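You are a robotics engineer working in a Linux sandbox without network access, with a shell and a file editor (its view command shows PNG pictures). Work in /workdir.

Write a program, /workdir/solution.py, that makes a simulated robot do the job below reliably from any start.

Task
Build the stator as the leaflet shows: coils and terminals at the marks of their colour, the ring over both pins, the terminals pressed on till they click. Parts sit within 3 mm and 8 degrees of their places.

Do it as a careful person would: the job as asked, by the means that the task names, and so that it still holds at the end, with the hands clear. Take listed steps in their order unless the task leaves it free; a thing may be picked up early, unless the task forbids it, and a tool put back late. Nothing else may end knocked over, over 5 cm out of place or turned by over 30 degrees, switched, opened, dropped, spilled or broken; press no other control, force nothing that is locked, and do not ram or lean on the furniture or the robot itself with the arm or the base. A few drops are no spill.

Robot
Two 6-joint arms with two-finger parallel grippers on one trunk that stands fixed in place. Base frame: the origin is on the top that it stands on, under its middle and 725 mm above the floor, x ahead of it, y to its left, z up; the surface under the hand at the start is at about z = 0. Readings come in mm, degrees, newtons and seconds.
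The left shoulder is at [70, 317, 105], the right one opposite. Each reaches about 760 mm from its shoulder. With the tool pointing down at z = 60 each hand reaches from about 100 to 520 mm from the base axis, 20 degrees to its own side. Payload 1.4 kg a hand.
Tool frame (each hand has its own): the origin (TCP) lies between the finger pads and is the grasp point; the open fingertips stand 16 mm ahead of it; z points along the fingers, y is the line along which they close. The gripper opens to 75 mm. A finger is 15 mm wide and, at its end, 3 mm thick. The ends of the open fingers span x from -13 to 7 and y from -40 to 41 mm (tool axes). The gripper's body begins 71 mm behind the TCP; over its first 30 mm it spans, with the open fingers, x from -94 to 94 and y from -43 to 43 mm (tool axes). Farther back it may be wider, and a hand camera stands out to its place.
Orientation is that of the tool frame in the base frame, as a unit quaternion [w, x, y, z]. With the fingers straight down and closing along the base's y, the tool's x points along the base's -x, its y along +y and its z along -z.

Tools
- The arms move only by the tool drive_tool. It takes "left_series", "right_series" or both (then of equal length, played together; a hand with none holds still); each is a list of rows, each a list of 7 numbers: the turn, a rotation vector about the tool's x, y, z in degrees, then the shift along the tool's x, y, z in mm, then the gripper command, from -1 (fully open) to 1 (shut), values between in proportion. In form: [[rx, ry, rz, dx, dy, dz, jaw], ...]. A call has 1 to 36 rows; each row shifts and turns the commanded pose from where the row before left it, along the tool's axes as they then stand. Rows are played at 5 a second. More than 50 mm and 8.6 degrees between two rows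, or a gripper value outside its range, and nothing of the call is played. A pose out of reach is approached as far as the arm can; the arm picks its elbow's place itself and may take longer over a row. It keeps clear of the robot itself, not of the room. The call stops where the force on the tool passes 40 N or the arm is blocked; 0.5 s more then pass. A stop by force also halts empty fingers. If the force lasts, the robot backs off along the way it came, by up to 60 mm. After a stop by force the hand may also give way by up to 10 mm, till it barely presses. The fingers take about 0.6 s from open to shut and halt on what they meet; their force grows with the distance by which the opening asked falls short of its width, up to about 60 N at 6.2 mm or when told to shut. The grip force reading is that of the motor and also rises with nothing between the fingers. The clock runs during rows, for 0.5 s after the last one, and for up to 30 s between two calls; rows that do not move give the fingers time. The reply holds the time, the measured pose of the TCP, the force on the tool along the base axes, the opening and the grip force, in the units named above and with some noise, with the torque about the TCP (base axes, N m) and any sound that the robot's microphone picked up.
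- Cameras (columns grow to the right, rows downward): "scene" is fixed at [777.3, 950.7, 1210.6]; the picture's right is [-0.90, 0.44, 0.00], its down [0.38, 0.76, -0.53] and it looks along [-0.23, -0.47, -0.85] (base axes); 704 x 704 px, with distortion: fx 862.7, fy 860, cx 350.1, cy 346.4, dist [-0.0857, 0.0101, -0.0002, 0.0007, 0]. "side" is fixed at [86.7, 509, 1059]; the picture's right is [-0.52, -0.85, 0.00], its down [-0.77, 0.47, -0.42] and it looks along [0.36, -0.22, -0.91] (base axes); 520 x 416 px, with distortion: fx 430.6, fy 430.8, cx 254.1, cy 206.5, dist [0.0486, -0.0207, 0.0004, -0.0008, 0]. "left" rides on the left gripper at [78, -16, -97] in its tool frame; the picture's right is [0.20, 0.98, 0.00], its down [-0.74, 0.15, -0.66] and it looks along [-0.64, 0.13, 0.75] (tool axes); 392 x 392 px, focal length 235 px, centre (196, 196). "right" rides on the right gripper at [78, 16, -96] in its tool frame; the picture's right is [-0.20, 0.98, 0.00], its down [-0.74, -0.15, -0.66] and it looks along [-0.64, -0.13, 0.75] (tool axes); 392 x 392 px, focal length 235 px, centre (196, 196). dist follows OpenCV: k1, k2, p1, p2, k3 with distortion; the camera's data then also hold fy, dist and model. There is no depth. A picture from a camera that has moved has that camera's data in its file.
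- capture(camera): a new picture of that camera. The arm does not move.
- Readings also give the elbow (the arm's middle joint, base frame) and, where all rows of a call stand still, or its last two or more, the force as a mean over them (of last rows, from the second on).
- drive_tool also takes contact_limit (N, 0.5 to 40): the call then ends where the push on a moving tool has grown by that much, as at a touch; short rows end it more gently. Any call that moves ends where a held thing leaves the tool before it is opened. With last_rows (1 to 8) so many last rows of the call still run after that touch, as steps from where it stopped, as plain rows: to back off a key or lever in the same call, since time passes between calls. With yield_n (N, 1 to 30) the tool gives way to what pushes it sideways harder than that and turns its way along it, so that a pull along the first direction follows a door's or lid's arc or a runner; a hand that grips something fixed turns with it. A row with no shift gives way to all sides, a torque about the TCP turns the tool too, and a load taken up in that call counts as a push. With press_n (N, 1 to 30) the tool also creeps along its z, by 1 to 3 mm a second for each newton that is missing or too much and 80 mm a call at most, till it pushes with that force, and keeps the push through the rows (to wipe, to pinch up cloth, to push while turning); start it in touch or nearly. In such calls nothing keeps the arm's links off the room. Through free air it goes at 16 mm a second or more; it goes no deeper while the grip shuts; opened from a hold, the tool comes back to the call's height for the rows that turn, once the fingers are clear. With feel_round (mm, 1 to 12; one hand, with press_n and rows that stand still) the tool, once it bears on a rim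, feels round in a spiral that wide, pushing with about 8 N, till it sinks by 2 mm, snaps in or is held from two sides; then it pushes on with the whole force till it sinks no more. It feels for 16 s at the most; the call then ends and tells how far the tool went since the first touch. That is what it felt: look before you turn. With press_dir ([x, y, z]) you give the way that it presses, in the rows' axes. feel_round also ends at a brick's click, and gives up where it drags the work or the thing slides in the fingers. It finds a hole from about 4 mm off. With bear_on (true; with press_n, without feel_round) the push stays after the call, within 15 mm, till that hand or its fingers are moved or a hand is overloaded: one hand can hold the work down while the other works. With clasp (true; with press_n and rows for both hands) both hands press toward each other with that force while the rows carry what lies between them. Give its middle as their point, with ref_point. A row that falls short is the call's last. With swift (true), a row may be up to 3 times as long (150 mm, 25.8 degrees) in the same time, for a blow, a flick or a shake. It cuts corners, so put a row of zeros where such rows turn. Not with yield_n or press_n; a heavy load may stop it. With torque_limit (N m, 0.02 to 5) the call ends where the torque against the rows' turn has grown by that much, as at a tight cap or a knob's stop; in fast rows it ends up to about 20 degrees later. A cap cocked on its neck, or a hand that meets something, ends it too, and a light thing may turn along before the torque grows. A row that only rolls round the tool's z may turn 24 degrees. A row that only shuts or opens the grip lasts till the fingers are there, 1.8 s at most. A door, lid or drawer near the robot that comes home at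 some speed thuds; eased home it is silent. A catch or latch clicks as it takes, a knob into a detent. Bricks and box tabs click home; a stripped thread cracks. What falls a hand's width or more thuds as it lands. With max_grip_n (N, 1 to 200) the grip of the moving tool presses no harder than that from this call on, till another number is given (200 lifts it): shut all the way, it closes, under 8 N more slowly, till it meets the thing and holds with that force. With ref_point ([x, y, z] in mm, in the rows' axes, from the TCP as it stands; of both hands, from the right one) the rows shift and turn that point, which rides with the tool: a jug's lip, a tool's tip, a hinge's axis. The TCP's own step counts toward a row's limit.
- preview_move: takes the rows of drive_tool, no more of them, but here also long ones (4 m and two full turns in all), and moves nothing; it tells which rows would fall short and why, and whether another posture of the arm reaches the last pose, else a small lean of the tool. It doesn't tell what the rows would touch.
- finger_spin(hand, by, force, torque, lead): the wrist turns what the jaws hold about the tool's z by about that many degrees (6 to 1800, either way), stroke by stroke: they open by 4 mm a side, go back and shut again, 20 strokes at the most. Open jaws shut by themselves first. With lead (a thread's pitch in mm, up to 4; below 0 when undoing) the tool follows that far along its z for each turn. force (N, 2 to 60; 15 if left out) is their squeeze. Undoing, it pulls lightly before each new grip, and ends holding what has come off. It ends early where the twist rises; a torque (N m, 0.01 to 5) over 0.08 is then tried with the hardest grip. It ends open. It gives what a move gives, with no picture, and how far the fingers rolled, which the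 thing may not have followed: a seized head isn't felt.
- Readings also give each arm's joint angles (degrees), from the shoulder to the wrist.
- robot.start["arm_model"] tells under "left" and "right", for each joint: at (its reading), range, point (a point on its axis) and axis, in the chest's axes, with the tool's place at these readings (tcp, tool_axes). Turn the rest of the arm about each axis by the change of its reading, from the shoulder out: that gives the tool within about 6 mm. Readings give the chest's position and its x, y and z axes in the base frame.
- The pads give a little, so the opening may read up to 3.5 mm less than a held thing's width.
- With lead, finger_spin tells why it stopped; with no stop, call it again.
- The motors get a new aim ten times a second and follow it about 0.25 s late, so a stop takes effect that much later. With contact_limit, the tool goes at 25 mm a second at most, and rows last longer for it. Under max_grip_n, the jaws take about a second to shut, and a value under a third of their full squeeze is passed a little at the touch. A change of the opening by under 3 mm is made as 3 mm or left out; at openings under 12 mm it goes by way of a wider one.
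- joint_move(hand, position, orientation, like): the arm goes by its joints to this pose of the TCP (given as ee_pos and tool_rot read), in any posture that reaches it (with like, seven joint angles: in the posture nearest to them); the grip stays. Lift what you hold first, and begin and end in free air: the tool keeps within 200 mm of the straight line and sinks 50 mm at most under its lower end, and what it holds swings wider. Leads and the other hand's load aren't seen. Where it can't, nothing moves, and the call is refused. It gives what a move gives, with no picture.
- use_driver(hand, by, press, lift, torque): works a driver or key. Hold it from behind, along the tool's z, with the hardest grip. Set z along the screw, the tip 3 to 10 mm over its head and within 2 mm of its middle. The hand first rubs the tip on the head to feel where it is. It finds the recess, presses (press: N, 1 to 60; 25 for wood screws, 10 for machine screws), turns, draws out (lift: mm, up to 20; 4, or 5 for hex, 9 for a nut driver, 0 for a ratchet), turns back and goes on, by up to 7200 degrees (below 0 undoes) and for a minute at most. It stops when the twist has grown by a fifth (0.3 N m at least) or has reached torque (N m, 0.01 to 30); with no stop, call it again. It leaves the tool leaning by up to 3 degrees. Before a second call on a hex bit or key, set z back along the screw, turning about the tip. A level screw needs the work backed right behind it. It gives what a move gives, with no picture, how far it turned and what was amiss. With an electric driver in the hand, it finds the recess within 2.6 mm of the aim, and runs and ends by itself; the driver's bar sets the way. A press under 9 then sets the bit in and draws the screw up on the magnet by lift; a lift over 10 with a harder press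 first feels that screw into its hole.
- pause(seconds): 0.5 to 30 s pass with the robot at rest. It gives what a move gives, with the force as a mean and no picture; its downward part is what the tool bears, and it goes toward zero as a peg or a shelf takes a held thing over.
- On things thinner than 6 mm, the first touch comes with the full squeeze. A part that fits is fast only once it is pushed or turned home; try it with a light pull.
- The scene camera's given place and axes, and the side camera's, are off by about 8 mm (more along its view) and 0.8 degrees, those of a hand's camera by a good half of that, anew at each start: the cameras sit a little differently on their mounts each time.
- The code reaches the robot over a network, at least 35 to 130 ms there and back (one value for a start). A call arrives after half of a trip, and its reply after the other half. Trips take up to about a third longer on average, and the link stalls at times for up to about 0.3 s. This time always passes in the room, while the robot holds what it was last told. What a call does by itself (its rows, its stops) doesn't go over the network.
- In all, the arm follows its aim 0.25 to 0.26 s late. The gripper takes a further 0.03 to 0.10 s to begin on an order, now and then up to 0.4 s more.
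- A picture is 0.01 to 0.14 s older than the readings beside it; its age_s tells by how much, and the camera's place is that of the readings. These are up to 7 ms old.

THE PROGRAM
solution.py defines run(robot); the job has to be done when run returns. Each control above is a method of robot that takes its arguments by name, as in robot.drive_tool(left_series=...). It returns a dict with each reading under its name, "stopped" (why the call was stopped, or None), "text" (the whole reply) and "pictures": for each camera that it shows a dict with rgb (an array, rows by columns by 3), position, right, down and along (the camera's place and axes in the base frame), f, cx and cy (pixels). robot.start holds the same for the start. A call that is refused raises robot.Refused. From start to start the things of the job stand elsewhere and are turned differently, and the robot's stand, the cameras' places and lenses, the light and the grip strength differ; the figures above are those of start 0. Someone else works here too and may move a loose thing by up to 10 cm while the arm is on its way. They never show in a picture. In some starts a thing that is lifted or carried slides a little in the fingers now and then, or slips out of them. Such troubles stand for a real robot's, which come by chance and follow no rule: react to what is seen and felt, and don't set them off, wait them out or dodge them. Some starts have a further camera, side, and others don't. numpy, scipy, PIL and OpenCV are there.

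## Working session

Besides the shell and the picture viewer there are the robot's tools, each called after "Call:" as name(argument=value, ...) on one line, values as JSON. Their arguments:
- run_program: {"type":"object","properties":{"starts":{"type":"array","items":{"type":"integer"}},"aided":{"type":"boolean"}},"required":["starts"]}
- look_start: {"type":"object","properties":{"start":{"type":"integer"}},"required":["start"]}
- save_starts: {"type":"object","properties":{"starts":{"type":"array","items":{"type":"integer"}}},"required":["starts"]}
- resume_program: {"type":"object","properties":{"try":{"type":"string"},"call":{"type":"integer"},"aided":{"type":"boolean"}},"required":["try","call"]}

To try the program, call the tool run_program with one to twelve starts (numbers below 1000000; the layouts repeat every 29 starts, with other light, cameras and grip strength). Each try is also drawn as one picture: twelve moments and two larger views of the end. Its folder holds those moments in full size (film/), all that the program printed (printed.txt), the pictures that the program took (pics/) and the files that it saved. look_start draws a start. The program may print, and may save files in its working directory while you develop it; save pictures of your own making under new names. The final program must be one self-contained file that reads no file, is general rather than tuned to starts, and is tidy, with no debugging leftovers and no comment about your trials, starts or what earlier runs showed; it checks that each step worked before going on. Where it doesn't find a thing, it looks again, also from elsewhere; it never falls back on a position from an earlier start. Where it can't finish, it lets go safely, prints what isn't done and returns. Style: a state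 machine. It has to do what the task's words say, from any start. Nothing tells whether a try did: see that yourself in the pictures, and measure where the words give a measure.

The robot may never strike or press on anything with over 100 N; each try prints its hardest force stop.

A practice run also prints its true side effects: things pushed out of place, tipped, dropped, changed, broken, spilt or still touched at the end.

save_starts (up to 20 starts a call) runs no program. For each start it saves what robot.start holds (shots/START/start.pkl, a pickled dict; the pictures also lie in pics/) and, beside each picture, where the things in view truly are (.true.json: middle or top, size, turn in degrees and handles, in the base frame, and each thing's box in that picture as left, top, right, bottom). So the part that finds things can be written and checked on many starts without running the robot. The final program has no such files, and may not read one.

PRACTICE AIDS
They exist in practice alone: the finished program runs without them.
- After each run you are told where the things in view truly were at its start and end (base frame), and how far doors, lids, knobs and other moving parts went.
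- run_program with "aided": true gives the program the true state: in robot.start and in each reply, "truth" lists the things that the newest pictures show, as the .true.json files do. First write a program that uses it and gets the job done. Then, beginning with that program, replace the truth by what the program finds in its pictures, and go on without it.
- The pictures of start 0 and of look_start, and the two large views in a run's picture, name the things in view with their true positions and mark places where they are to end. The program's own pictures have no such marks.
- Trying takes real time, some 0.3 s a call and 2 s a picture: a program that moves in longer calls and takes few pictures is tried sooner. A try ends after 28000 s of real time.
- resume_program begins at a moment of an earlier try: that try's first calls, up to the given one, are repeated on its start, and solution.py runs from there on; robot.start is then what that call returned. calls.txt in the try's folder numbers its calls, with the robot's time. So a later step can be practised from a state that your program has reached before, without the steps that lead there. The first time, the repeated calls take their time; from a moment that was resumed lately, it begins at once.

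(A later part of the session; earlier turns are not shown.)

```bash
cd /workdir; cat src/k_job.py
```

```text
# ---------------------------------------------------------------------------------------------- the job

STEPS = [("coil", colour, 4) for colour in COLOURS] + [("ring", RED, 1)] + [("terminal", colour, 1) for colour in (YELLOW, RED, BLUE)]
PATIENCE = 60


class Job:
    """The state machine. Each state is a method that returns the next one, and a Trouble in any leads to recover."""

    def __init__(self, robot):
        self.robot = robot
        self.world = World()
        self.arms = [Arm(robot, side) for side in ("left", "right")]
        self.arm = self.worker = None
        self.cameras, self.views = {}, []
        self.places = {}
        self.part = self.move = None
        self.promise = np.ones(self.world.cells.shape[:2])
        self.most_placed = self.effort = self.searches = self.pushes = 0
        self.coils_checked = False

    def run(self, state=None):
        """The effort counts the steps since the job last got on; where it passes the patience, the job is given up."""
        state = state or self.fold_arms
        while state:
            note("STATE", state.__name__)
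            try:
                state = state()
            except (Trouble, self.robot.Refused) as trouble:
                print(f"Trouble: {trouble}.")
                state = self.recover if self.world.leaflet is not None else self.fold_arms
                self.effort += 1 if self.world.leaflet is not None else 12
                if self.effort > PATIENCE + 4:
                    state = self.give_up

    # ------------------------------------------------------------------ getting to know the bench

    def fold_arms(self):
        for arm in self.arms:
            arm.drive([np.array([arm.aim[0], *FOLDS[0], 0, arm.aim[5]])])
        return self.find_bench

    def fixed_view(self, name, pose=None, bodies=()):
        return View(self.robot.capture(camera=name)["pictures"][name], pose, bodies)

    def find_bench(self):
        """Finds the housing roughly, gives the work to the nearer arm and swings the other away."""
        world = self.world
        views = {name: self.fixed_view(name) for name in ("scene", "side") if name in self.robot.start["pictures"]}
        found = {name: find_housing(view) for name, view in views.items()}
        score, world.housing = max(found.values(), key=lambda item: item[0])
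        for swing, arm in itertools.product((0, -40, 40, -80), self.arms):
            if score < 4:
                arm.drive([np.array([swing * np.sign(arm.base[1]), *FOLDS[0], 0, 0])] * 2)
                score, world.housing = max((score, world.housing), find_housing(arm.look()), key=lambda item: item[0])
        note("housing", score, [item[0] for item in found.values()], world.housing[:3, 3])
        self.cameras = {name: (views[name], pose if norm(pose[:3, 3] - world.housing[:3, 3]) < 60 else None) for name, (_, pose) in found.items()}
        self.arm, idle = sorted(self.arms, key=lambda arm: norm(arm.base - world.housing[:3, 3]))
        idle.drive([np.array([50 * np.sign(idle.base[1]), *FOLDS[0], 0, 0])])
        world.stand, world.idle_arm = self.arm.base, idle_blocks(idle)
        self.worker = Worker(self.arm, world)
        return self.overview

    def overview(self):
        """Looks at the housing from high up, and finds the leaflet beyond it."""
        world, worker, arm = self.world, self.worker, self.arm
        middle, outward = world.housing[:3, 3], bearing(world.housing[:3, 3] - arm.base)
        for point, distance in ((middle, 320), *((middle + polar(150, outward + side, 60), 420) for side in (40, -40))):
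            with suppress(Trouble):
                self.views.append(worker.look_at(point, distance))
                housing = worker.see_housing(self.views[-1])
                if housing is not None:
                    worker.learn(self.views[-1], housing)
        if not arm.sightings:
            raise Trouble("the housing isn't found")
        for view, housing in self.cameras.values():
            if housing is not None:
                view.pose = shift(world.housing[:3, 3] - housing[:3, 3]) @ view.pose
        fixed = [view for view, housing in self.cameras.values() if housing is not None]
        score, leaflet = find_leaflet([arm.placed(view) for view in self.views] + fixed, world.housing)
        note("leaflet", score, leaflet[:3, 3], bearing(leaflet[:3, 0]))
        world.leaflet = leaflet
        return self.calibrate

    def calibrate(self):
        """Looks at the housing in many postures, to learn where the readings lead, where the fingers are and where the pins are."""
        world, worker, arm = self.world, self.worker, self.arm
        views, pins = [], np.zeros(2)
        for distance, width in zip((240, 240, 200, 200, 170, 170, 170, 200, 170), itertools.cycle((20, 55, 32, 10, 70))):
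            arm.open_to(width)
            joints, sides = worker.viewpoints(apply(world.housing, RIM * Z), distance)
            joints = joints[sides[:, 2] > 0.6]
            if not len(joints):
                continue
            known = np.array([sighting[0] for sighting in arm.sightings] + [arm.aim])
            novelty = norm((joints[:, None] - known) * [1, 1, 1, 1, 1.5, 0.7], axis=-1).min(1)
            with suppress(Trouble):
                worker.travel(joints[(novelty - norm(joints - arm.aim, axis=1) / 8).argmax()])
            views.append(worker.look())
            housing = worker.see_housing(views[-1])
            if housing is not None:
                shots = [(views[-1].among([(housing_shape(), housing)]), pins_shape())]
                pins += [fit_pose(shots, housing @ turn(yaw * Z), [0.3] * 6, (2,))[1] for yaw in (0, 180)]
                worker.learn(views[-1], housing)
        if pins[1] > pins[0]:
            world.housing = world.housing @ turn(180 * Z)
            arm.sightings = [(joints, seen @ turn(180 * Z)) for joints, seen in arm.sightings]
        share = arm.calibrate_fingers(views)
        note("calibrated", len(arm.sightings), pins, share, arm.errors, difference(arm.eye, arm.mount), world.housing[:3, 3])
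        for view in self.views + views:
            world.observe(arm.placed(view))
        self.views = []
        return self.survey

    def wanting(self, kind, colour, placed=False):
        """How many parts of a sort aren't yet known, or aren't yet placed."""
        needed = next((step[2] for step in STEPS if step[:2] == (kind, colour)), 0)
        return needed - sum((part.kind, part.colour) == (kind, colour) and (part.placed if placed else part.known) for part in self.world.parts)

    def all_known(self):
        return all(self.wanting(kind, colour) <= 0 for kind, colour, _ in STEPS)

    def near(self, place, radius):
        return np.exp(-(norm(self.world.cells[..., :2] - place[:2], axis=-1) / radius) ** 2)

    def hints(self):
        """For each cell of the bench, how likely a missing part is there: near where one was lost, or at a speck of colour."""
        world = self.world
        hints = 0.02 * self.near(world.housing[:3, 3], 500)
        for name, (first, _) in self.cameras.items():
            view = self.fixed_view(name, first.pose, world.bodies() + [(labels_shape(), world.housing)])
            tints = view.likeness[..., :3].sum(-1) * view.uncovered()
            specks = tints * (cv2.dilate(cv2.blur(tints, (41, 41)), np.ones((41, 41))) < 0.4)
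            specks, green = (sample(image, view.project(world.cells + 15 * Z)) for image in
                             (cv2.GaussianBlur(specks, (0, 0), 3), cv2.blur(view.likeness[..., TABLE], (5, 5))))
            hints += specks * cv2.erode(cv2.dilate(np.uint8(green > 0.6), np.ones((25, 25))), np.ones((27, 27)))
        hints = hints * self.promise + sum(0.1 * self.near(place, 110) for place in world.lost)
        return hints * ramp(norm(world.cells - self.arm.base, axis=-1), 950, 600) * ramp(norm(world.cells - world.housing[:3, 3], axis=-1), 800, 500)

    def survey(self):
        """Looks wherever the top hasn't been seen well lately, until all parts are known."""
        world = self.world
        hints, fresh = self.hints(), 1
        for _ in range(14):
            if self.all_known():
                break
            doubts = sum(0.2 * self.near(part.place, 30) for part in world.parts if not part.known)
            merit = cv2.GaussianBlur((hints + doubts) * fresh * ramp(world.detail, 0.9, 0.6), (0, 0), 7)
            point = world.cells.reshape(-1, 3)[merit.argmax()]
            fresh *= 1 - 0.9 * self.near(point, 110)
            self.promise *= 1 - 0.5 * self.near(point, 110)
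            with suppress(Trouble):
                world.observe(self.worker.look_at(point, 230, self.worker.some_side(self.searches // 2)))
            note("survey", point, len(world.parts), sum(part.sure for part in world.parts))
        if self.all_known():
            world.parts = [part for part in world.parts if part.known]
        world.lost = []
        return self.choose

    def search(self):
        """Starts the survey anew, because a part isn't where it was."""
        self.world.parts = [part for part in self.world.parts if part.sure or part.failures < 2]
        self.world.detail[:] = 0
        self.effort, self.searches = self.effort + 4, self.searches + 1
        return self.survey

    # ------------------------------------------------------------------ fetching

    def free_places(self, kind, colour):
        """Where a part of this sort may go, as poses in the housing's frame."""
        if kind == "coil":
            taken = [self.slot_of(place) for part, place in self.places.items() if part.placed and part.kind == "coil"]
            return np.array([slot_pose(slot) for slot in range(12) if slot_colour(slot) == colour and slot not in taken])
        ring = shift(COIL_TOP * Z)
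        return ring[None] if kind == "ring" else ring @ post_pose(colour) @ spin(2, np.arange(0, 360, 15.0))

    @staticmethod
    def slot_of(place):
        return round(bearing(place[:3, 3]) / 30) % 12

    def release_poses(self, part):
        """A coil is let go a little above its place, since the fingers have no room lower down."""
        return raised(self.world.housing, 4 * (part.kind == "coil")) @ self.free_places(part.kind, part.colour)

    def choose(self):
        """Picks the next part in the leaflet's order, the handiest of its sort."""
        world = self.world
        placed = sum(part.placed for part in world.parts)
        if placed > self.most_placed:
            self.most_placed, self.effort, self.searches = placed, 0, 0
        if self.effort > PATIENCE:
            return self.give_up
        if self.all_known():
            world.lost = []
        for kind, colour, _ in STEPS:
            if kind != "coil" and not self.coils_checked:
                return self.check_coils
            if self.wanting(kind, colour, placed=True) > 0:
                parts = [part for part in world.loose(kind, colour) if part.sure or part.failures < 2]
                if not parts or world.lost:
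                    return self.search
                moves = [plan_move(world, self.arm, part, self.release_poses(part), False) for part in parts]
                costs = [(move.cost if move else 20) + 10 * part.failures + 50 * (not part.sure) for move, part in zip(moves, parts)]
                self.part = parts[np.argmin(costs)]
                return self.fetch
        return self.check_all

    def fetch(self):
        worker, part = self.worker, self.part
        self.move, self.effort = None, self.effort + 1
        if part.detail < 1 or not part.sure:
            sort = str(part)
            worker.look_closely(part)
            if str(part) != sort:
                return self.choose
        for place in self.free_places(part.kind, part.colour):
            if part not in self.places and self.is_over(part, self.world.housing @ place):
                self.places[part], self.pushes = place, 0
                return self.check_seat
        self.move = worker.hover(part, self.release_poses(part))
        if self.move is None:
            worker.drag(part)
            return self.choose
        worker.take(part, self.move)
        if self.move.goal is None:
            return self.set_down
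        self.places[part] = self.free_places(part.kind, part.colour)[self.move.goal]
        self.pushes = 0
        return {"coil": self.insert_coil, "ring": self.lay_ring, "terminal": self.fit_terminal}[part.kind]

    def set_down(self):
        """Sets the held part down on the bench, to take it again with a better grasp."""
        worker, arm, part, move = self.worker, self.arm, self.part, self.move
        worker.travel_to(raised(move.pose, HOVER) @ inverse(worker.in_hand))
        worker.check_hold(worker.look())
        worker.carry(raised(move.pose, 9), contact_limit=12)
        worker.touch_down(move.pose @ inverse(worker.in_hand), 5)
        worker.let_go(move.grasp.opening)
        arm.grip(move.grasp.opening + 16)
        worker.inspect(worker.look(), part)
        return self.choose

    # ------------------------------------------------------------------ fitting

    def aim(self):
        """Measures the held part and the housing in one picture. Returns the part's place as this posture has it."""
        worker = self.worker
        view = worker.look()
        worker.check_hold(view)
        housing = worker.see_housing(view, (4, 4, 4, 1, 1, 1))
        if housing is None:
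            raise Trouble("the housing can't be made out")
        note("housing", difference(housing, self.world.housing))
        place = housing @ self.places[self.part]
        if self.part.kind == "terminal":
            ring = next(part for part in self.world.parts if part.kind == "ring")
            place = worker.see_ring(view, ring, housing) @ shift(-COIL_TOP * Z) @ self.places[self.part]
            place = place @ turn(bearing((inverse(place) @ self.part.pose)[:3, 0]) * Z)
        hand = raised(place, 5) @ inverse(worker.in_hand)
        if angle_between(hand[:3, 2], -Z) > 24 or not slack(self.arm.joints_for(hand)) > 0:
            raise Trouble(f"the {self.part} has turned in the fingers")
        return place

    def bring_over(self, height):
        """Carries the held part to that height over its place. Returns the place."""
        worker = self.worker
        worker.travel_to(raised(self.world.housing @ self.places[self.part], height) @ inverse(worker.in_hand))
        return self.aim()

    def line_up(self, place, height):
        """Holds the part just over its place, as exactly as picture and joints allow. Returns the place."""
        self.worker.settle(raised(place, height + 1) @ inverse(self.worker.in_hand), 2)
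        place = self.aim()
        if norm(self.offset(place)[:2]) > 0.9 or norm(self.offset(place)[3:]) * self.part.shape.radius > 50:
            self.worker.settle(raised(place, height) @ inverse(self.worker.in_hand))
        note("lined up", self.offset(place))
        return place

    def offset(self, place):
        """How far the held part lies from a place by the readings, in that place's axes."""
        return difference(inverse(place) @ self.arm.pose @ self.worker.in_hand, np.eye(4))

    def touch(self, place, down, enough):
        """Lowers the held part to the height down, and leans on it if it stops over enough. Returns the height it gets to."""
        self.worker.carry(raised(place, down), mm=4, contact_limit=8)
        note("in", self.offset(place))
        if self.offset(place)[2] > enough:
            self.worker.press(5, 6)
            note("leant", self.offset(place))
        return self.offset(place)[2]

    def slide_in(self, place, clear, down, enough):
        """Lowers the held part from the height clear to the height down; where it stops over enough, it feels for the way in."""
        for attempt in range(4):
            place = self.line_up(place, clear)
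            if self.touch(place, down, enough) > enough:
                self.worker.press(8, 2, feel_round=3 + attempt)
                note("felt", self.offset(place))
            if self.offset(place)[2] < enough:
                return
            self.worker.lift(clear + 4 - self.offset(place)[2])
        raise Trouble(f"the {self.part} doesn't go in")

    def insert_coil(self):
        """Lowers the coil between its neighbours a little farther out, where the gap is wider, and then into its slot."""
        worker, slot = self.worker, self.slot_of(self.places[self.part])
        place = self.bring_over(72)
        if any(part.placed and abs(wrap(30 * (self.slot_of(other) - slot))) == 30 for part, other in self.places.items()):
            worker.settle(place @ shift([4, 0, 56]) @ inverse(worker.in_hand), 1.3)
            if worker.carry(place @ shift([4, 0, 42]), mm=4, contact_limit=10) and self.offset(place)[2] > 47:
                raise Trouble(f"the {self.part} meets its neighbour")
        self.slide_in(place, 34, 4, 16)
        worker.let_go(self.move.grasp.width + 5)
        return self.check_seat

    def lay_ring(self):
        self.slide_in(self.bring_over(34), 18, -3, 6)
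        self.worker.let_go(self.move.grasp.width + 8)
        return self.check_seat

    def fit_terminal(self):
        """Lowers the terminal onto its post and presses till it clicks. One that stops high has met the post's top."""
        worker, arm = self.worker, self.arm
        clicks, place = arm.clicks, self.bring_over(36)
        for attempt in range(5):
            place = self.line_up(place, 16)
            height, stopped = self.touch(place, -1, 4), None
            if attempt and height > 4 and arm.clicks == clicks:
                worker.press(8, 2, feel_round=2 + attempt)
                note("felt", self.offset(place))
            for force in (15, 25, 30):
                if arm.clicks == clicks and self.offset(place)[2] < (8 if force == 15 else 4):
                    stopped = worker.press(force, 8)
                    note("pressed", self.offset(place), arm.clicks - clicks)
            self.part.clicked = arm.clicks > clicks
            if self.part.clicked or stopped and abs(height) < 2 and norm(self.offset(place)[:2]) < 3:
                worker.let_go(self.move.grasp.width + 8)
                return self.check_seat
            if not attempt and height > 4:
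                worker.correct_range(SOCKET_DEPTH - height)
            worker.lift(20 - self.offset(place)[2])
        raise Trouble(f"the {self.part} doesn't go on")

    # ------------------------------------------------------------------ checking

    def measure(self, views, part):
        """The part as views of the housing show it at or over its place, or None. Only views from two sides tell its height well."""
        place, views = self.world.housing @ self.places[part], [view.among(self.world.bodies(part)) for view in views]
        sigma = (2, 2, 5, 2, 2, 2) if part.kind == "ring" else (0.5, 0.5, 5, 2, 2, 2)
        lifts = (0, 4, 9, 16, 24, 30) if part.kind == "coil" else (0, 4, 9, 14)
        fits = [refined(view, replace(part, pose=raised(place, lift)), sigma, (3, 2, 1.5), 15) for view in views for lift in lifts]
        fits += [seek_ring(view, place) for view in views if part.kind == "ring"]
        best = max(fits, key=lambda fit: fit.quality, default=None)
        if best and len(views) > 1:
            best.pose = fit_pose([(view, part.shape) for view in views], best.pose, (2, 2, 8, 2, 2, 2), (4, 3, 2, 1.5))[0]
        note("MEASURE", part, best and difference(inverse(place) @ best.pose, np.eye(4)), [round(fit.quality) for fit in fits])
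        return best if best and best.quality else None

    def housing_views(self, *views):
        """The views that show the housing, placed by it."""
        found = [(view, self.worker.see_housing(view, (4, 4, 4, 1, 1, 1))) for view in views]
        return [view.moved(self.world.housing @ inverse(housing)) for view, housing in found if housing is not None]

    def side_views(self):
        """Two views of the housing, from its left and from its right."""
        middle = apply(self.world.housing, COIL_TOP * Z)
        sides = [polar(0.57, bearing(middle - self.arm.base) + angle, 0.82) for angle in (-90, 90)]
        return self.housing_views(*(self.worker.look_at(middle, 180, side) for side in sides))

    @staticmethod
    def is_over(part, place, height=None):
        """Whether a part stands in line with a place, and not higher than that; or else so low that a push would seat it."""
        offset = difference(inverse(place) @ part.pose, np.eye(4))
        upright = angle_between(part.pose[:3, 2], place[:3, 2]) < 7 and (part.kind == "terminal" or abs(offset[5]) < 6)
        return upright and norm(offset[:2]) < 2.5 and offset[2] < (height or (26 if part.kind == "coil" else 10))

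    def check_seat(self):
        """Looks whether the part that was let go sits in its place, from two sides if it doesn't seem so."""
        part = self.part
        place = self.world.housing @ self.places[part]
        part.pose, part.placed, part.detail = place, False, 0.0
        found = self.measure(self.housing_views(self.worker.look()), part)
        if not (part.clicked or found and self.is_over(found, place, 3)):
            found = self.measure(self.side_views(), part)
        if part.clicked or found and self.is_over(found, place, 3 + self.pushes) and (part.kind != "terminal" or self.pushes > 1):
            part.placed = part.sure = True
            return self.choose
        if found is None:
            self.world.lose(part)
            return self.search
        part.pose = found.pose
        if self.is_over(part, place) and self.pushes < 3:
            return self.push_home
        part.failures += 1
        return self.choose

    def push_home(self):
        worker, part = self.worker, self.part
        self.pushes += 1
        clicks = self.arm.clicks
        points = {"coil": [[1, 0, 25.5]], "terminal": [[0, 0, 14]], "ring": [polar(54, -75, RING_TOP - COIL_TOP)]}[part.kind]
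        worker.push_down(apply(part.pose, points[0]), 30 if part.kind == "terminal" else 12)
        part.clicked = part.clicked or self.arm.clicks > clicks
        return self.check_seat

    def check_parts(self, parts):
        """Measures placed parts once more. Returns the next state if one of them isn't home; no part is doubted thrice."""
        views = self.side_views()
        for part in parts:
            found = self.measure(views, part)
            if part.doubts < 2 and not (found and self.is_over(found, part.pose, 3)):
                self.part, self.pushes, part.doubts, part.clicked = part, 0, part.doubts + 1, False
                return self.check_seat
        return None

    def check_coils(self):
        state = self.check_parts([part for part in self.world.parts if part.placed])
        self.coils_checked = state is None
        return state or self.choose

    def check_all(self):
        return self.check_parts([part for part in self.world.parts if part.placed and part.kind != "coil"]) or self.finish

    # ------------------------------------------------------------------ trouble and the end

    def recover(self):
        """Lifts the hand clear, and sets aside what it holds."""
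        worker, arm, part = self.worker, self.arm, self.part
        if part and not part.placed:
            part.detail, part.failures = 0.0, part.failures + 1
            part.failed_grasps += (self.move.grasp,) if self.move else ()
        if arm.pose[2, 3] < 150:
            worker.lift(45)
        if part in self.places and part not in self.world.parts and norm(apply(inverse(self.world.housing), part.place)[:2]) < 80:
            self.world.parts.append(part)
            return self.check_seat
        if not worker.held:
            return self.choose
        worker.check_hold(worker.look())
        self.move = plan_rest(self.world, arm, part, replace(self.move.grasp, pose=inverse(worker.in_hand)))
        return self.set_down if self.move else self.give_up

    def give_up(self):
        """Sets down what the hand still holds, and says what isn't done."""
        worker = self.worker
        with suppress(Trouble, self.robot.Refused):
            if worker and worker.held:
                worker.lift(-3 - flying_height(self.arm, self.arm.aim, self.arm.span, worker.load), contact_limit=5)
                worker.let_go(self.arm.width + 10)
        for kind, colour, _ in STEPS:
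            if self.wanting(kind, colour, placed=True) > 0:
                print(f"Not done: {self.wanting(kind, colour, placed=True)} x {Part(kind, colour, None)} not in place.")
        if not any(self.wanting(kind, colour, placed=True) for kind, colour, _ in STEPS):
            print("Not done: the last look doesn't show all parts to be home.")
        return self.finish

    def finish(self):
        with suppress(Trouble, self.robot.Refused):
            if self.worker:
                self.worker.travel(np.array([self.arm.aim[0], *FOLDS[0], 0, 0]))
        return None


def run(robot):
    Job(robot).run()
```

```bash
cd /workdir; cat src/h_world.py src/e_kinematics.py src/f_arm.py
```

```text
# ---------------------------------------------------------------------------------------------- the bench

MAP_LOW, MAP_HIGH = np.array([-400, -1152]), np.array([1008, 1152])
GROUND_CELL, HEIGHT_CELL = 8, 2


class World:
    """What is known of the bench: housing, leaflet, parts, the idle arm, and where the top is bare."""

    def __init__(self):
        self.housing = self.leaflet = self.stand = None
        self.parts, self.lost = [], []
        self.idle_arm = []
        cells = grid(*(np.arange(low, high, GROUND_CELL) + GROUND_CELL / 2 for low, high in zip(MAP_LOW, MAP_HIGH)))
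        self.cells = np.dstack([cells, np.zeros(cells.shape[:2])])
        self.seen, self.green, self.blue, self.detail = np.zeros((4, *cells.shape[:2]), np.float32)

    def bodies(self, *but):
        fixed = [(housing_shape(), self.housing), (pins_shape(), self.housing), (leaflet_shape(6), self.leaflet)]
        return [body for body in fixed if body[1] is not None] + [(part.shape, part.pose) for part in self.parts if part not in but]

    def loose(self, kind, colour=None):
        return [part for part in self.parts if part.kind == kind and not part.placed and colour in (None, part.colour)]

    def observe(self, view, focus=None, held=None):
        """Brings the loose parts and the map of the top up to date. The part in focus is judged afresh."""
        for part in [part for part in self.parts if not part.placed and part is not held]:
            own, scale = view.among(self.bodies(part)), view.scale(part.place)
            shown = own.shows(apply(part.pose, part.shape.edges[::8, 0]), 4).mean()
            if shown > 0.25 if part is focus else shown > 0.8 and scale > max(0.6, 0.8 * part.detail * part.sure):
                self.update(part, self.track(own, part, part is focus or scale > 1.2 * part.detail))
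        if not any(part.kind == "ring" for part in self.parts):
            own = view.among(self.bodies(*self.loose("terminal")))
            self.add(own, identify_ring(own, self.spots(own)))
        tried = []
        while True:
            own = view.among(self.bodies())
            spots = [spot for spot in self.spots(own) if all(norm(spot[1] - pixel) > 6 for pixel in tried)]
            if not spots:
                break
            tried.append(spots[0][1])
            self.add(own, identify(own, *spots[0]))
        self.map_ground(own)
        self.parts = [part for part in self.parts if part.sure or at_cells(self.inland(), part.place) > 0]

    def spots(self, view):
        return colour_spots(view.among([(labels_shape(), self.housing)]))

    @staticmethod
    def track(view, part, afresh):
        poses = [nudge(part.pose, np.array([0, 0, 0, 0, 0, yaw])) for yaw in (0, -8, 8)]
        found = [sighted(view, replace(part, pose=match(view, part.shape, poses, 12)[0][1]))]
        if (afresh or not found[0].sure) and part.kind != "ring" and view.inside(view.project(part.place)):
            other = identify(view, part.colour, view.project(part.place))
            found += [other] if other and other.quality > 1.1 * found[0].quality else []
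        return grounded(view, right_way_round(view, found[-1], part)) if found[-1].quality else None

    def update(self, part, found):
        if found:
            part.sure = found.sure or part.sure and found.kind == part.kind and norm(found.place - part.place) < 15
            part.kind, part.pose, part.detail, part.quality, part.evidence = found.kind, found.pose, found.detail, found.quality, found.evidence
        else:
            self.lose(part)

    def lose(self, part):
        self.parts.remove(part)
        if part.sure:
            self.lost.append(part.place)

    def add(self, view, found):
        """Takes in the part that was found in a view, unless a better sighting stands in its place."""
        if found is None:
            return
        found = grounded(view, right_way_round(view, found))
        rivals = [part for part in self.parts if max(part.share_in(found), found.share_in(part)) > 0.15]
        if -12 < found.place[2] < 120 and all(not part.placed and part.quality < found.quality for part in rivals):
            self.parts = [part for part in self.parts if part not in rivals] + [found]
            if found.kind == "ring":
                self.forget_ground(found.place, found.shape.radius + 15)

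    def map_ground(self, view):
        looks = sample(np.dstack([view.likeness[..., TABLE], view.likeness[..., BLUE], view.uncovered()]), view.project(self.cells))
        offsets = self.cells - view.pose[:3, 3]
        detail = looks[..., 2] * view.focal[0] * np.sqrt(abs(offsets[..., 2]) / norm(offsets, axis=-1) ** 3)
        self.detail = np.maximum(self.detail, detail)
        self.seen += detail ** 3
        self.green += detail ** 3 * looks[..., 0]
        self.blue += detail ** 3 * looks[..., 1]

    def forget_ground(self, place, radius):
        near = norm(self.cells[..., :2] - place[:2], axis=-1) < radius
        self.seen[near] = self.green[near] = self.blue[near] = 0

    def ground_heights(self):
        """Trays and plates count as low steps; a blue bin, and wide stretches not yet seen, as high ones."""
        def patches(mask):
            return cv2.morphologyEx(np.uint8(mask & (self.seen > 0.01)), cv2.MORPH_OPEN, np.ones((4, 4)), borderValue=0)

        clutter = patches(self.green < 0.3 * self.seen)
        tall = cv2.dilate(patches(self.blue > 0.5 * self.seen), np.ones((5, 5)))
        unseen = cv2.morphologyEx(np.uint8(self.seen <= 0.01), cv2.MORPH_OPEN, np.ones((15, 15)))
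        return np.max([12 * clutter, 80 * tall, 60 * unseen], 0).astype(np.float32)

    def bare(self):
        return cv2.medianBlur(np.uint8((self.seen > 0.01) & (self.green > 0.5 * self.seen)), 3)

    def inland(self):
        """For each cell, how far it lies within the outline of what was seen of the top."""
        top, bare = np.zeros(self.seen.shape, np.uint8), cv2.findNonZero(self.bare())
        if bare is not None:
            cv2.fillConvexPoly(top, cv2.convexHull(bare), 1)
        return GROUND_CELL * cv2.distanceTransform(top, cv2.DIST_L2, 5).clip(0, 100)


def at_cells(values, places):
    """What a map of the ground's cells holds at places."""
    columns, rows = (((places[..., k] - MAP_LOW[k]) // GROUND_CELL).astype(int).clip(0, size - 1) for k, size in enumerate(values.shape[::-1]))
    return values[rows, columns]


class Obstacles:
    """The heights of all that stands on the bench, grown sideways by three margins."""

    MARGINS = (2, 8, 16)

    def __init__(self, world, *but):
        heights = cv2.resize(world.ground_heights(), None, None, *[GROUND_CELL / HEIGHT_CELL] * 2, cv2.INTER_NEAREST)
        blocks = [apply(pose, corners) for shape, pose in world.bodies(*but) if pose is not world.leaflet for corners, _ in shape.blocks]
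        blocks += [apply(world.housing, box(-100, 100, -100, 100, 0, 10)), apply(world.housing, box(-82, 82, -82, 82, 0, FLOOR))]
        blocks += [cylinder(53, 0, 47), cylinder(40, 0, 110), cylinder(28, 0, 900), *world.idle_arm]
        if world.leaflet is None:
            ahead = shift(world.housing[:3, 3]) @ turn(bearing(world.housing[:3, 3] - world.stand) * Z)
            blocks += [apply(ahead, box(90, 600, -600, 600, 0, 280))]
        else:
            blocks += [apply(world.leaflet, box(-200, 10 - 0.58 * z, -218, 218, 0, z + 20)) for z in range(0, 270, 20)]
        for corners in sorted(map(np.array, blocks), key=lambda corners: corners[:, 2].max()):
            outline = cv2.convexHull(np.int32(16 * ((corners[:, :2] - MAP_LOW) / HEIGHT_CELL - 0.5)))
            x, y, columns, rows = cv2.boundingRect(outline // 16)
            window = heights[max(y, 0):max(y + rows + 1, 0), max(x, 0):max(x + columns + 1, 0)]
            if window.size:
                layer = cv2.fillConvexPoly(np.zeros_like(window), outline - [16 * max(x, 0), 16 * max(y, 0)], corners[:, 2].max(), shift=4)
                np.maximum(window, layer, out=window)
        self.maps = [heights] + [cv2.dilate(heights, cv2.getStructuringElement(cv2.MORPH_ELLIPSE, (margin + 1,) * 2))
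                                 for margin in self.MARGINS]

    def depth(self, poses, points, level):
        """For each pose, how deep its points dip into the heights at worst; below zero they are clear."""
        world = np.float32(poses[..., :3, :3]) @ np.float32(points.T) + np.float32(poses[..., :3, 3:])
        columns, rows = (((world[..., k, :] - MAP_LOW[k]) / HEIGHT_CELL).astype(int).clip(0, size - 1)
                         for k, size in enumerate(self.maps[level].shape[::-1]))
        return (self.maps[level][rows, columns] - world[..., 2, :]).max(-1)
# ---------------------------------------------------------------------------------------------- kinematics

LOWEST = np.array([-148, -88, 2, -88, -88, -118.0])
HIGHEST = np.array([148, 118, 175, 88, 88, 118.0])
JOINT_AXES = (2, 1, 1, 1, 0, 2)
JOINT_ZEROS = (0, 0, 90, 90, 0, 0)
LINKS = ([20, 0, 0], [0, 0, 264], [245, 0, 60], [0, 0, -74], [0, 0, 0])
FLIP = np.diag([-1.0, 1, -1, 1])
TOOL = FLIP @ shift([44, 0, 166.3])
MASSES = ((1, 1.5, [0, 0, 132]), (2, 1.0, [122, 0, 30]), (3, 0.45, [0, 0, -37]), (4, 0.4, [0, 0, 0]), (5, 0.7, [-5, 0, -70]))


def spin(axis, angles):
    """Turns about one coordinate axis, for any array of angles."""
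    angles = np.radians(angles)
    poses = np.tile(np.eye(4), (*np.shape(angles), 1, 1))
    a, b = (axis + 1) % 3, (axis + 2) % 3
    poses[..., a, a] = poses[..., b, b] = np.cos(angles)
    poses[..., b, a], poses[..., a, b] = np.sin(angles), -np.sin(angles)
    return poses


def link_poses(base, joints):
    poses = [np.eye(4)]
    for k, offset in enumerate((base, *LINKS)):
        poses.append(poses[-1] @ shift(offset) @ spin(JOINT_AXES[k], joints[..., k] - JOINT_ZEROS[k]))
    return poses[1:]


def tool_pose(base, joints):
    return link_poses(base, joints)[-1] @ TOOL


def solve_joints(base, poses):
    """The joint angles that give tool poses, not a number where the arm is too short."""
    wrist = shift(-base) @ poses @ inverse(TOOL)
    swing = np.degrees(np.arctan2(wrist[..., 1, 3], wrist[..., 0, 3]))
    wrist = spin(2, -swing) @ wrist
    pitch = np.arctan2(wrist[..., 0, 2], wrist[..., 2, 2])
    x = wrist[..., 0, 3] - LINKS[3][2] * np.sin(pitch) - LINKS[0][0]
    z = wrist[..., 2, 3] - LINKS[3][2] * np.cos(pitch)
    upper, fore = norm(LINKS[1]), norm(LINKS[2])
    cosine = (x ** 2 + z ** 2 - upper ** 2 - fore ** 2) / (2 * upper * fore)
    bend = np.arccos(np.where(abs(cosine) <= 1, cosine, np.nan))
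    shoulder = np.arctan2(x, z) - np.arctan2(fore * np.sin(bend), upper + fore * cosine)
    elbow = bend + np.arctan2(LINKS[2][2], LINKS[2][0])
    rest = [shoulder, elbow, pitch + np.pi - shoulder - elbow, np.arcsin(np.clip(-wrist[..., 1, 2], -1, 1)),
            np.arctan2(wrist[..., 1, 0], wrist[..., 1, 1])]
    return np.stack([swing, *np.degrees(rest)], -1)


def slack(joints):
    """How many degrees the joints stay from their nearest limit; the elbow's lies short of the straight arm, where it is unsteady."""
    room = np.minimum(joints - LOWEST, HIGHEST - joints)
    room[..., 2] = np.minimum(room[..., 2], joints[..., 2] - 29)
    return np.nan_to_num(room.min(-1), nan=-99)


def gravity_torques(base, joints):
    links = link_poses(base, joints)
    torques = np.zeros(np.shape(joints))
    for link, mass, middle in MASSES:
        place = (links[link] @ [*middle, 1])[..., :3]
        for k in range(1, link + 1):
            lever = np.cross(links[k][..., :3, JOINT_AXES[k]], place - links[k][..., :3, 3])
            torques[..., k] -= 0.00981 * mass * lever[..., 2]
    return torques
# ---------------------------------------------------------------------------------------------- the arm

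# What makes the camera lie elsewhere than it is read: the joints' offsets, their sag per N m, the camera's seat, the stand's tilt.
USUAL_ERRORS = np.r_[0, 0, 0, 0, 0, 0, 0, 0.05, 0.09, 0.45, 0.7, 0, 0, 0, 0, 0, 0, 0, 0, -0.75]
ERROR_SPREAD = np.r_[0.3, 2, 2, 2, 2, 2, 0.01, 0.05, 0.07, 0.3, 0.3, 0.01, 5, 5, 5, 0.4, 0.4, 0.4, 0.25, 0.4]


class Arm:
    """One arm with its camera. It is driven by joint angles as the motors read them, and learns where these truly lead."""

    def __init__(self, robot, side):
        self.robot, self.side = robot, side
        self.base = np.array([60, 300.0 if side == "left" else -300.0, 105])
        self.reply = robot.start
        self.aim = self.joints
        self.jaw = -1.0
        self.mount = inverse(tool_pose(self.base, self.joints)) @ stated_pose(robot.start["pictures"][side])
        self.eye = self.mount
        self.errors = USUAL_ERRORS
        self.sightings, self.barred = [], []
        self.clicks = 0
        self.adrift = False

    def read(self, name):
        return np.array(self.reply[f"{self.side}_{name}"], float)

    @property
    def joints(self):
        pose = shift(self.read("ee_pos"))
        pose[:3, :3] = Rotation.from_quat(np.roll(self.read("tool_rot"), -1)).as_matrix()
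        return solve_joints(self.base, pose)

    @property
    def width(self):
        return float(self.read("width"))

    @property
    def span(self):
        """The opening for which the fingers need room in the rows to come."""
        return max(self.width, 37.6 * (1 - self.jaw))

    @property
    def pose(self):
        return self.hand_pose(self.joints)

    def camera_pose(self, joints, errors=None, torques=None):
        errors = self.errors if errors is None else errors
        torques = gravity_torques(self.base, joints) if torques is None else torques
        return self.tilt(errors) @ tool_pose(self.base, joints + errors[:6] + errors[6:12] * torques) @ nudge(self.mount, errors[12:18])

    def tilt(self, errors):
        return shift(self.base) @ turn([*errors[18:20], 0]) @ shift(-self.base)

    def hand_pose(self, joints):
        return self.camera_pose(joints) @ inverse(self.eye)

    def joints_for(self, poses):
        true = solve_joints(self.base, inverse(self.tilt(self.errors)) @ poses @ self.eye @ inverse(nudge(self.mount, self.errors[12:18])))
        return true - self.errors[:6] - self.errors[6:12] * gravity_torques(self.base, true - self.errors[:6])

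    def look(self):
        picture = self.robot.capture(camera=self.side)["pictures"][self.side]
        view = View(picture)
        view.joints, view.width = solve_joints(self.base, view.pose @ inverse(self.mount)), self.width
        return self.placed(view)

    def placed(self, view):
        """A view of this arm's camera, placed by what is known now."""
        view.pose = self.camera_pose(view.joints)
        view.hand = view.pose @ inverse(self.eye)
        view.bodies = [(finger_shape(round(view.width)), view.hand), (gripper_shape(), view.hand)]
        return view

    def calibrate(self, housing):
        """Fits the errors and the level housing's pose to the sightings, which are (joints, housing as the camera saw it)."""
        joints, seen = map(np.array, zip(*self.sightings))
        torques = gravity_torques(self.base, joints)
        rim = shift(RIM * Z)

        def moved(values):
            return nudge(housing, np.array([*values[20:22], 0, 0, 0, values[22]]))

        def misses(values):
            gaps = inverse(moved(values) @ rim) @ self.camera_pose(joints, values[:20], torques) @ seen @ rim
            turns = Rotation.from_matrix(gaps[:, :3, :3]).as_rotvec(degrees=True)
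            return np.r_[gaps[:, :3, 3].ravel() / 0.5, turns.ravel() / 0.25, (values[:20] - USUAL_ERRORS) / ERROR_SPREAD]

        values = least_squares(misses, np.r_[self.errors, 0, 0, 0], loss="soft_l1", f_scale=2, x_scale="jac", max_nfev=30).x
        self.errors = values[:20]
        return moved(values)

    def calibrate_fingers(self, views):
        """Finds the fingers in the camera's pictures."""
        shots = [(view.among([]), finger_shape(round(view.width, 1))) for view in views]
        span = np.arange(-14, 14.1, 1.5)
        offsets = grid(span, span, span[::2]).reshape(-1, 3) @ self.mount[:3, :3].T
        scores = 0
        for view, shape in shots:
            view.pose, view.bodies = self.mount, [(gripper_shape(), shift(14 * Z))]
            points, _, normals, materials, _ = visible_edges(view, shape, np.eye(4))
            outline = np.flatnonzero((materials == NOTHING).any(1))[::4]
            outward = (normals * np.where(materials[:, :1] == DARK, 1, -1))[outline]
            light = cv2.GaussianBlur(np.log(view.rgb.max(-1) + 20), (0, 0), 2)
            slope = sample(np.dstack(np.gradient(light)[::-1]), view.project(points[outline] + offsets[:, None]))
            scores = scores + np.clip((slope * outward).sum(-1), -0.03, 0.08).mean(1)
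        fingers, share, _ = fit_pose(shots, shift(offsets[scores.argmax()]), [5, 5, 5, 0.4, 0.4, 0.4], (4, 3, 2, 1.5), np.eye(4))
        self.eye = inverse(fingers) @ self.mount
        return share

    def drive(self, path, mm=40, **options):
        """Plays a path of joint angles, in rows of at most mm. Returns why it stopped early, or None."""
        aims = [self.aim]
        for goal in path:
            line = tool_pose(self.base, np.linspace(aims[-1], goal, 9))
            steps = np.array([difference(b, a) for a, b in zip(line, line[1:])])
            count = int(8 * max(norm(steps[:, :3], axis=1).max() / mm, norm(steps[:, 3:], axis=1).max() / 8.2)) + 1
            aims += list(np.linspace(aims[-1], goal, count + 1)[1:])
        for first in range(0, len(aims) - 1, 36):
            stopped = self.play(np.array(aims[first:first + 37]), options)
            if stopped:
                return stopped
        return None

    def play(self, aims, options):
        """Plays one call's rows from the first aim on, unless the robot would keep its arm from one of them."""
        poses = tool_pose(self.base, aims)
        rows = [[*rotation_vector(move).tolist(), *move[:3, 3].tolist(), self.jaw] for move in inverse(poses[:-1]) @ poses[1:]]
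        series = {f"{self.side}_series": rows}
        short = np.ptp(aims, axis=0).max() > 3 and re.search(r"fall short: row (\d+)", self.robot.preview_move(**series)["text"])
        if short:
            self.barred.append(aims[int(short[1])])
            return "a posture is barred"
        self.reply = self.robot.drive_tool(**series, **options)
        lines = self.reply["text"].splitlines()
        self.clicks += any("snap" in line or "click" in line for line in lines if line.startswith("heard"))
        stopped = self.reply["stopped"] or next((line for line in lines if "out of reach" in line), None)
        self.aim = aims[-1]
        if stopped or "press_n" in options:
            self.aim, self.adrift = self.joints, True
        if stopped and "row's line" in stopped:
            line = np.linspace(aims[:-1], aims[1:], 20).reshape(-1, 6)
            self.aim = line[norm(tool_pose(self.base, line)[:, :3, 3] - self.read("ee_pos"), axis=1).argmin()]
        return stopped

    def anchor(self):
        """Rows go on from the robot's own aim. Where that isn't known exactly, a move to the spot sets it anew."""
        if self.adrift:
            pose = tool_pose(self.base, self.aim)
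            with suppress(self.robot.Refused):
                self.reply = self.robot.joint_move(hand=self.side, position=pose[:3, 3].tolist(), like=self.read("joint angles").tolist(),
                                                   orientation=np.roll(Rotation.from_matrix(pose[:3, :3]).as_quat(), 1).tolist())
                self.adrift = False

    def open_to(self, width):
        """Sets the opening for the rows to come."""
        self.jaw = float(np.clip(1 - width / 37.6, -1, 1))

    def grip(self, width):
        self.open_to(width)
        self.drive([self.aim] * 4)


def shaken(joints, rows=8):
    """A path that trembles about joint angles less and less, which frees the joints from their friction."""
    return [joints + np.array([1, 1, -1, 1, -1, 1]) * (1 - row / rows) * (-1) ** row for row in range(rows + 1)]
```

```bash
cd /workdir; cat src/g_finding.py
```

```text
# ---------------------------------------------------------------------------------------------- finding things


def top_view(view, image, z, low, high, cell):
    """An image of a view as it would look from straight above, if all in it lay at the height z."""
    plane = grid(np.arange(low[0], high[0], cell), np.arange(low[1], high[1], cell))
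    return sample(image, view.project(np.dstack([plane, np.full(plane.shape[:2], z)])))


def find_housing(view, low=(-100, -750), high=(800, 750), cell=2):
    """Seeks the twelve marks on their white rim. Returns a score and the pose, which may be half a turn off."""
    image = top_view(view, view.rgb, RIM, low, high, cell)
    red, green, blue = np.moveaxis(image, -1, 0)
    value, least = image.max(-1) + 20, image.min(-1)
    tints = np.dstack([red - np.maximum(green, blue), np.minimum(red, green) - blue, 1.3 * (blue - np.maximum(red, green))])
    tints = 127 * (tints / value[..., None] + 1)
    marks = cv2.GaussianBlur(ramp(tints - cv2.medianBlur(np.uint8(tints.clip(0, 255)), 15), 0, 25), (0, 0), 1.2)
    white = ramp(least / value, 0.55, 0.7) * ramp(least / np.percentile(view.rgb.max(-1), 70), 0.7, 0.9)
    white = cv2.GaussianBlur(np.float32(white), (0, 0), 1)
    border = 80 // cell

    def around(layer, radius, angle):
        x, y = border + (polar(radius, angle)[:2] / cell).round().astype(int)
        return layer[y:y + layer.shape[0] - 2 * border, x:x + layer.shape[1] - 2 * border]

    best = 0, np.eye(4)
    for yaw in range(0, 30, 3):
        gaps = [around(white, 71.5, yaw + 30 * slot + 15) for slot in range(12)]
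        seen = [around(marks, 74.4, yaw + 30 * slot) * (gaps[slot] + gaps[slot - 1])[..., None] / 2 for slot in range(12)]
        for first in range(6):
            scores = sum(seen[(first + slot) % 12][..., slot_colour(slot)] for slot in range(12))
            if scores.max() > best[0]:
                cells = np.array(np.unravel_index(scores.argmax(), scores.shape)[::-1]) + border
                best = scores.max(), shift([*(low + cell * cells), 0]) @ turn((yaw + 30 * first) * Z)
    return best


def find_leaflet(views, housing):
    """Seeks the outline of the leaflet, which faces the housing from beyond it. Returns a score and the pose."""
    corners = np.array([[0, -208, 0], [0, 208, 0], [-150, 208, 260], [-150, -208, 260]])
    outline = [(np.linspace(a, b, 9)[1:-1], 8 * (c - b) / norm(c - b))
               for a, b, c in zip(corners, np.roll(corners, -1, 0), np.roll(corners, -2, 0))]
    sides = [np.vstack([points + side * inward for points, inward in outline]) for side in (1, -1)]
    offsets = grid(np.arange(-330, -100, 6), np.arange(-200, 201, 6), [0]).reshape(-1, 1, 3)
    lights = []
    for view in views:
        paper = np.log(view.rgb[..., 0] + 20) * ramp(view.rgb.min(-1) / (view.rgb.max(-1) + 1), 0.3, 0.5)
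        lights.append(np.dstack([cv2.GaussianBlur(paper, (0, 0), 1), view.uncovered()]))
    best = 0, np.eye(4)
    for yaw in range(0, 360, 2):
        frame = shift(housing[:3, 3]) @ turn(yaw * Z)
        if frame[:3, 0] @ housing[:3, 3] < 0.3 * norm(housing[:3, 3]):
            scores = 0
            for view, light in zip(views, lights):
                inside, outside = (sample(light, view.project(apply(frame, points + offsets))) for points in sides)
                scores += ((np.clip(inside[..., 0] - outside[..., 0], -0.1, 0.3) - 0.08) * inside[..., 1] * outside[..., 1]).sum(1)
            if scores.max() > best[0]:
                best = scores.max(), frame @ shift(offsets[scores.argmax(), 0])
    return best


@dataclass(eq=False)
class Part:
    kind: str
    colour: int
    pose: np.ndarray
    detail: float = 0.0
    quality: float = 0.0
    evidence: float = 0.0
    sure: bool = False
    placed: bool = False
    clicked: bool = False
    failures: int = 0
    doubts: int = 0
    failed_grasps: tuple = ()

    @property
    def shape(self):
        return ring_shape() if self.kind == "ring" else {"coil": coil_shape, "terminal": terminal_shape}[self.kind](self.colour)

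    @property
    def place(self):
        return self.pose[:3, 3]

    @property
    def known(self):
        """Whether it is made out for sure, or has at least held up in a near view."""
        return self.sure or self.detail > 0.75 and self.failures < 2

    def share_in(self, other):
        """How much of it lies within another part."""
        if norm(self.place - other.place) > self.shape.radius + other.shape.radius:
            return 0.0
        return (other.shape.distance(apply(inverse(other.pose) @ self.pose, self.shape.edges[::5, 0])) < 0).mean()

    def __str__(self):
        return "ring" if self.kind == "ring" else f"{COLOURS[self.colour]} {self.kind}"


# The directions in a part's own axes that can point up when it rests, the usual ones first.
RESTS = {"coil": ([Z], [X, -X, [0.26, 0.97, 0], [0.26, -0.97, 0], [-0.83, 0.55, 0], [-0.83, -0.55, 0], [-0.58, 0, 0.82], -Z, [-0.68, 0, -0.74]]),
         "terminal": ([X, Z], []), "ring": ([Z], [])}

def resting(shape, up, place, yaws, support=0.0):
    """The poses, one for each yaw, of a shape that rests at a place with a direction of its own pointing up."""
    up = np.array(up) / norm(up)
    tip = turn(180 * X if up[2] < -0.99 else angle_between(up, Z) * np.cross(up, Z) / max(norm(np.cross(up, Z)), 1e-9))
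    return shift([*place[:2], support - (shape.corners @ up).min()]) @ spin(2, np.array(yaws, float)) @ tip


def refined(view, part, sigma, reaches=(4, 2.5, 1.5), least=25):
    """The part as the view's edges place it, with a quality of zero if they don't bear it out over that many mm at least."""
    pose, share, length = fit_pose([(view, part.shape)], part.pose, sigma, reaches)
    detail, agreement = view.scale(pose[:3, 3]), colour_agreement(view, part.shape, pose)
    quality = (share > 0.25 and agreement > 0.4 and length > least * detail) * length * share * agreement
    return replace(part, pose=pose, detail=detail, quality=quality, sure=quality > 100 * max(detail, 0.7))


def sighted(view, part, sigma=(6, 6, 4, 1.5, 1.5, 12), reaches=(4, 2.5, 1.5)):
    """Like refined, for a part that lies by itself: it has to explain all colour about it, and so fainter edges will do."""
    if part.kind == "ring":
        return refined(view, part, sigma, reaches)
    pose, share, length = fit_pose([(view, part.shape)], part.pose, sigma, reaches)
    detail, overlap = view.scale(pose[:3, 3]), colour_overlap(view, part.shape, pose, part.colour)
    outline = length / max(detail, 0.7) / (120 if part.kind == "coil" else 20)
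    sound = share > 0.15 and overlap > 0.45 and outline > 0.4 and colour_agreement(view, part.shape, pose) > 0.25
    sure = sound and share > 0.22 and overlap > 0.6 and outline > 1 and view.shows(apply(pose, 1.5 * part.shape.corners)).mean() > 0.7
    return replace(part, pose=pose, detail=detail, quality=sound * length * share * overlap ** 2, sure=sure)


END_FOR_END = shift(-7 * Z) @ turn(180 * Y)


def tip_evidence(view, part):
    """How much better patches of even colour explain a terminal's two ends as it is posed than end for end."""
    span = np.arange(-20, 20.1, 0.4) * view.scale(part.place)
    pixels = (view.project(apply(part.pose, -3.5 * Z)) + grid(span, span)).reshape(-1, 2)
    casts = [view.cast(part.shape, pose, pixels) for pose in (part.pose, part.pose @ END_FOR_END)]
    body, brass = (np.uint8((casts[0][1] == kind) | (casts[1][1] == kind)).reshape(len(span), -1) for kind in (part.colour, BRASS))
    keep = (cv2.dilate(brass, np.ones((11, 11))) > cv2.morphologyEx(body, cv2.MORPH_GRADIENT, np.ones((7, 7)))).ravel()
    keep &= view.inside(pixels) & (view.free_range(pixels) > norm(part.place - view.pose[:3, 3]) - 10)
    if keep.sum() < 50:
        return 0.0
    ends = norm(pixels[keep, None] - view.project(apply(part.pose, [9 * Z, -16 * Z])), axis=-1).argmin(1)
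    colours = np.log(sample(view.rgb, pixels[keep, None])[:, 0] + 30)
    colours -= 0.6 * colours.mean(1, keepdims=True)
    misfits = []
    for _, materials, normals in casts:
        patches = (2 * materials + abs(normals[:, 2]).round())[keep] + 20 * ends
        misfits.append(sum(np.log(colours[patches == patch].var(0).sum() + 0.002) * (patches == patch).sum() for patch in set(patches)))
    return (misfits[1] - misfits[0]) / 1000


def socket_evidence(view, part):
    """How well it fits a terminal's pose that the end turned to the camera has a dark middle, or has none."""
    eye = apply(inverse(part.pose), view.pose[:3, 3])
    facing = -eye[2] / norm(eye)
    circles = apply(part.pose, [[polar(radius, angle, -14 if facing > 0 else 7.5) for angle in range(0, 360, 20)] for radius in (1, 5.5)])
    if abs(facing) < 0.4 or not view.shows(circles[0]).all():
        return 0.0
    middle, rim = np.median(np.log(sample(view.rgb, view.project(circles))[..., 1] + 20), axis=1)
    return 0.4 * facing * (np.clip(rim - middle, 0, 0.8) - 0.27)


def right_way_round(view, part, before=None):
    """The part; a terminal is turned end for end if the view and what was known before speak for that."""
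    if part.kind != "terminal":
        return part
    evidence = tip_evidence(view, part) + socket_evidence(view, part)
    if before is not None:
        evidence += 0.5 * before.evidence * before.pose[:3, 2] @ part.pose[:3, 2]
    return replace(part, pose=part.pose @ END_FOR_END if evidence < 0 else part.pose, evidence=abs(evidence))


def tipped(view, part):
    """The part, tipped and turned step by step until its picture fits best; it may lean on something."""
    pose, turns = part.pose, np.vstack([np.zeros(6), np.eye(6)[3:], -np.eye(6)[3:]])
    for step in (20, 20, 12, 12, 6):
        pose = match(view, part.shape, [nudge(pose, step * way) for way in turns], 6)[0][1]
    return sighted(view, replace(part, pose=pose), (6, 6, 8, 10, 10, 12), (6, 4, 4, 2.5, 2.5, 1.5))


def grounded(view, part):
    """A part that seems about as high as the top is taken to rest on it, which tells its range better than its size does."""
    lowest = apply(part.pose, part.shape.corners)[:, 2].min()
    if lowest > (7 if part.kind != "coil" else 3 if part.detail < 1.2 else -2):
        return part
    pose = part.pose
    if part.kind != "coil":
        up = pose[2, :3] * ([0, 0, 1] if abs(pose[2, 2]) > 0.7 else [1, 1, 0])
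        axis = np.cross(pose[:3, :3] @ up / norm(up), Z)
        pose = nudge(pose, np.r_[0, 0, 0, np.degrees(axis)])
    ray = part.place - view.pose[:3, 3]
    pose = shift(-ray / ray[2] * apply(pose, part.shape.corners)[:, 2].min()) @ pose
    found = sighted(view, replace(part, pose=pose), (3, 3, 0.1, 0.3, 0.3, 5), (2.5, 1.5))
    return found if found.quality > 0.5 * part.quality else part


def identify(view, colour, pixel):
    """The coil or terminal that best explains the colour at a pixel, or None."""
    found = []
    behind = view.pose[2, 3] + view.free_range(np.array([pixel]))[0] * view.rays(pixel)[2]
    supports = [0] if behind < 5 else [support for support in (10, FLOOR, RIM, COIL_TOP, RING_TOP) if abs(support - behind) < 30]
    for support, rarity, kind in itertools.product(supports, (0, 1), ("terminal", "coil")):
        shape = Part(kind, colour, None).shape
        for up in RESTS[kind][rarity]:
            lift = support or 2 * (kind == "coil")
            height = resting(shape, up, (0, 0), [0], lift)[0, 2, 3]
            yaws = [0] if kind == "terminal" and up[2] else range(0, 360, 15)
            poses = resting(shape, up, view.at_height(pixel, height), yaws, lift)
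            matches = match(view, shape, poses, 0.8 * shape.radius)
            other = next((item for item in matches if norm(rotation_vector(item[1] @ inverse(matches[0][1]))) > 100), None)
            found += [(item[0] * (1 - 0.05 * rarity), Part(kind, colour, item[1])) for item in (matches[0], other) if item]
    found.sort(key=lambda item: -item[0])
    coils, terminals = ([part for score, part in found if part.kind == kind and score > 60] for kind in ("coil", "terminal"))
    best = max((sighted(view, part) for part in coils[:8] + terminals[:3]), key=lambda part: part.quality, default=None)
    if coils and not best.sure and view.scale(coils[0].place) > 0.8:
        leaning = max((tipped(view, part) for part in coils[:6]), key=lambda part: part.quality)
        best = leaning if leaning.quality > 1.5 * best.quality else best
    return best if best and best.quality else None


def colour_spots(view):
    """The patches of part colours that no known body explains, as (colour, pixel), the largest first."""
    spots = []
    for colour in COLOURS:
        mask = np.uint8((view.likeness[..., colour] > 0.5) * view.uncovered((colour, COPPER, DARK, BRASS)))
        count, labels = cv2.connectedComponents(cv2.dilate(mask, np.ones((5, 5))))
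        for label in range(1, count):
            pixels = np.argwhere((labels == label) & (mask > 0))[:, ::-1]
            place = view.at_height(pixels.mean(0), 20)
            area = len(pixels) / view.scale(place) ** 2
            if len(pixels) > 12 and 50 < area < 3000 and norm(place - view.pose[:3, 3]) < 600:
                spots.append((area, colour, pixels.mean(0)))
    return [spot[1:] for spot in sorted(spots, key=lambda spot: -spot[0])]


def identify_ring(view, spots):
    """The ring, if two of the spots are discs on it, or None."""
    found = []
    for (first, a), (second, b) in itertools.combinations(spots, 2):
        discs = [polar(51, POSTS[colour]) for colour in (first, second)]
        a, b = view.at_height([a, b], 12) * [1, 1, 0]
        if first != second and abs(norm(b - a) - norm(discs[1] - discs[0])) < 7:
            pose = shift((a + b) / 2) @ turn((bearing(b - a) - bearing(discs[1] - discs[0])) * Z) @ shift(-(discs[0] + discs[1]) / 2)
            score, pose = match(view, ring_shape(), [nudge(pose, np.array([0, 0, 0, 0, 0, yaw])) for yaw in (-4, 0, 4)], 10)[0]
            if score > 900:
                found.append(refined(view, Part("ring", RED, pose), (6, 6, 4, 2, 2, 6), (6, 4, 2.5, 1.5)))
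    best = max(found, key=lambda part: part.quality, default=None)
    return best if best and best.sure else None


def seek_ring(view, place):
    """The ring as it lies on or near its place on the housing."""
    poses = [place @ turn(yaw * Z) for yaw in range(-30, 31, 5)]
    fits = [refined(view, Part("ring", RED, pose), (8, 8, 6, 6, 6, 6), (8, 6, 4, 2.5, 1.5)) for _, pose in match(view, ring_shape(), poses, 35)[:3]]
    return max(fits, key=lambda fit: fit.quality)
```

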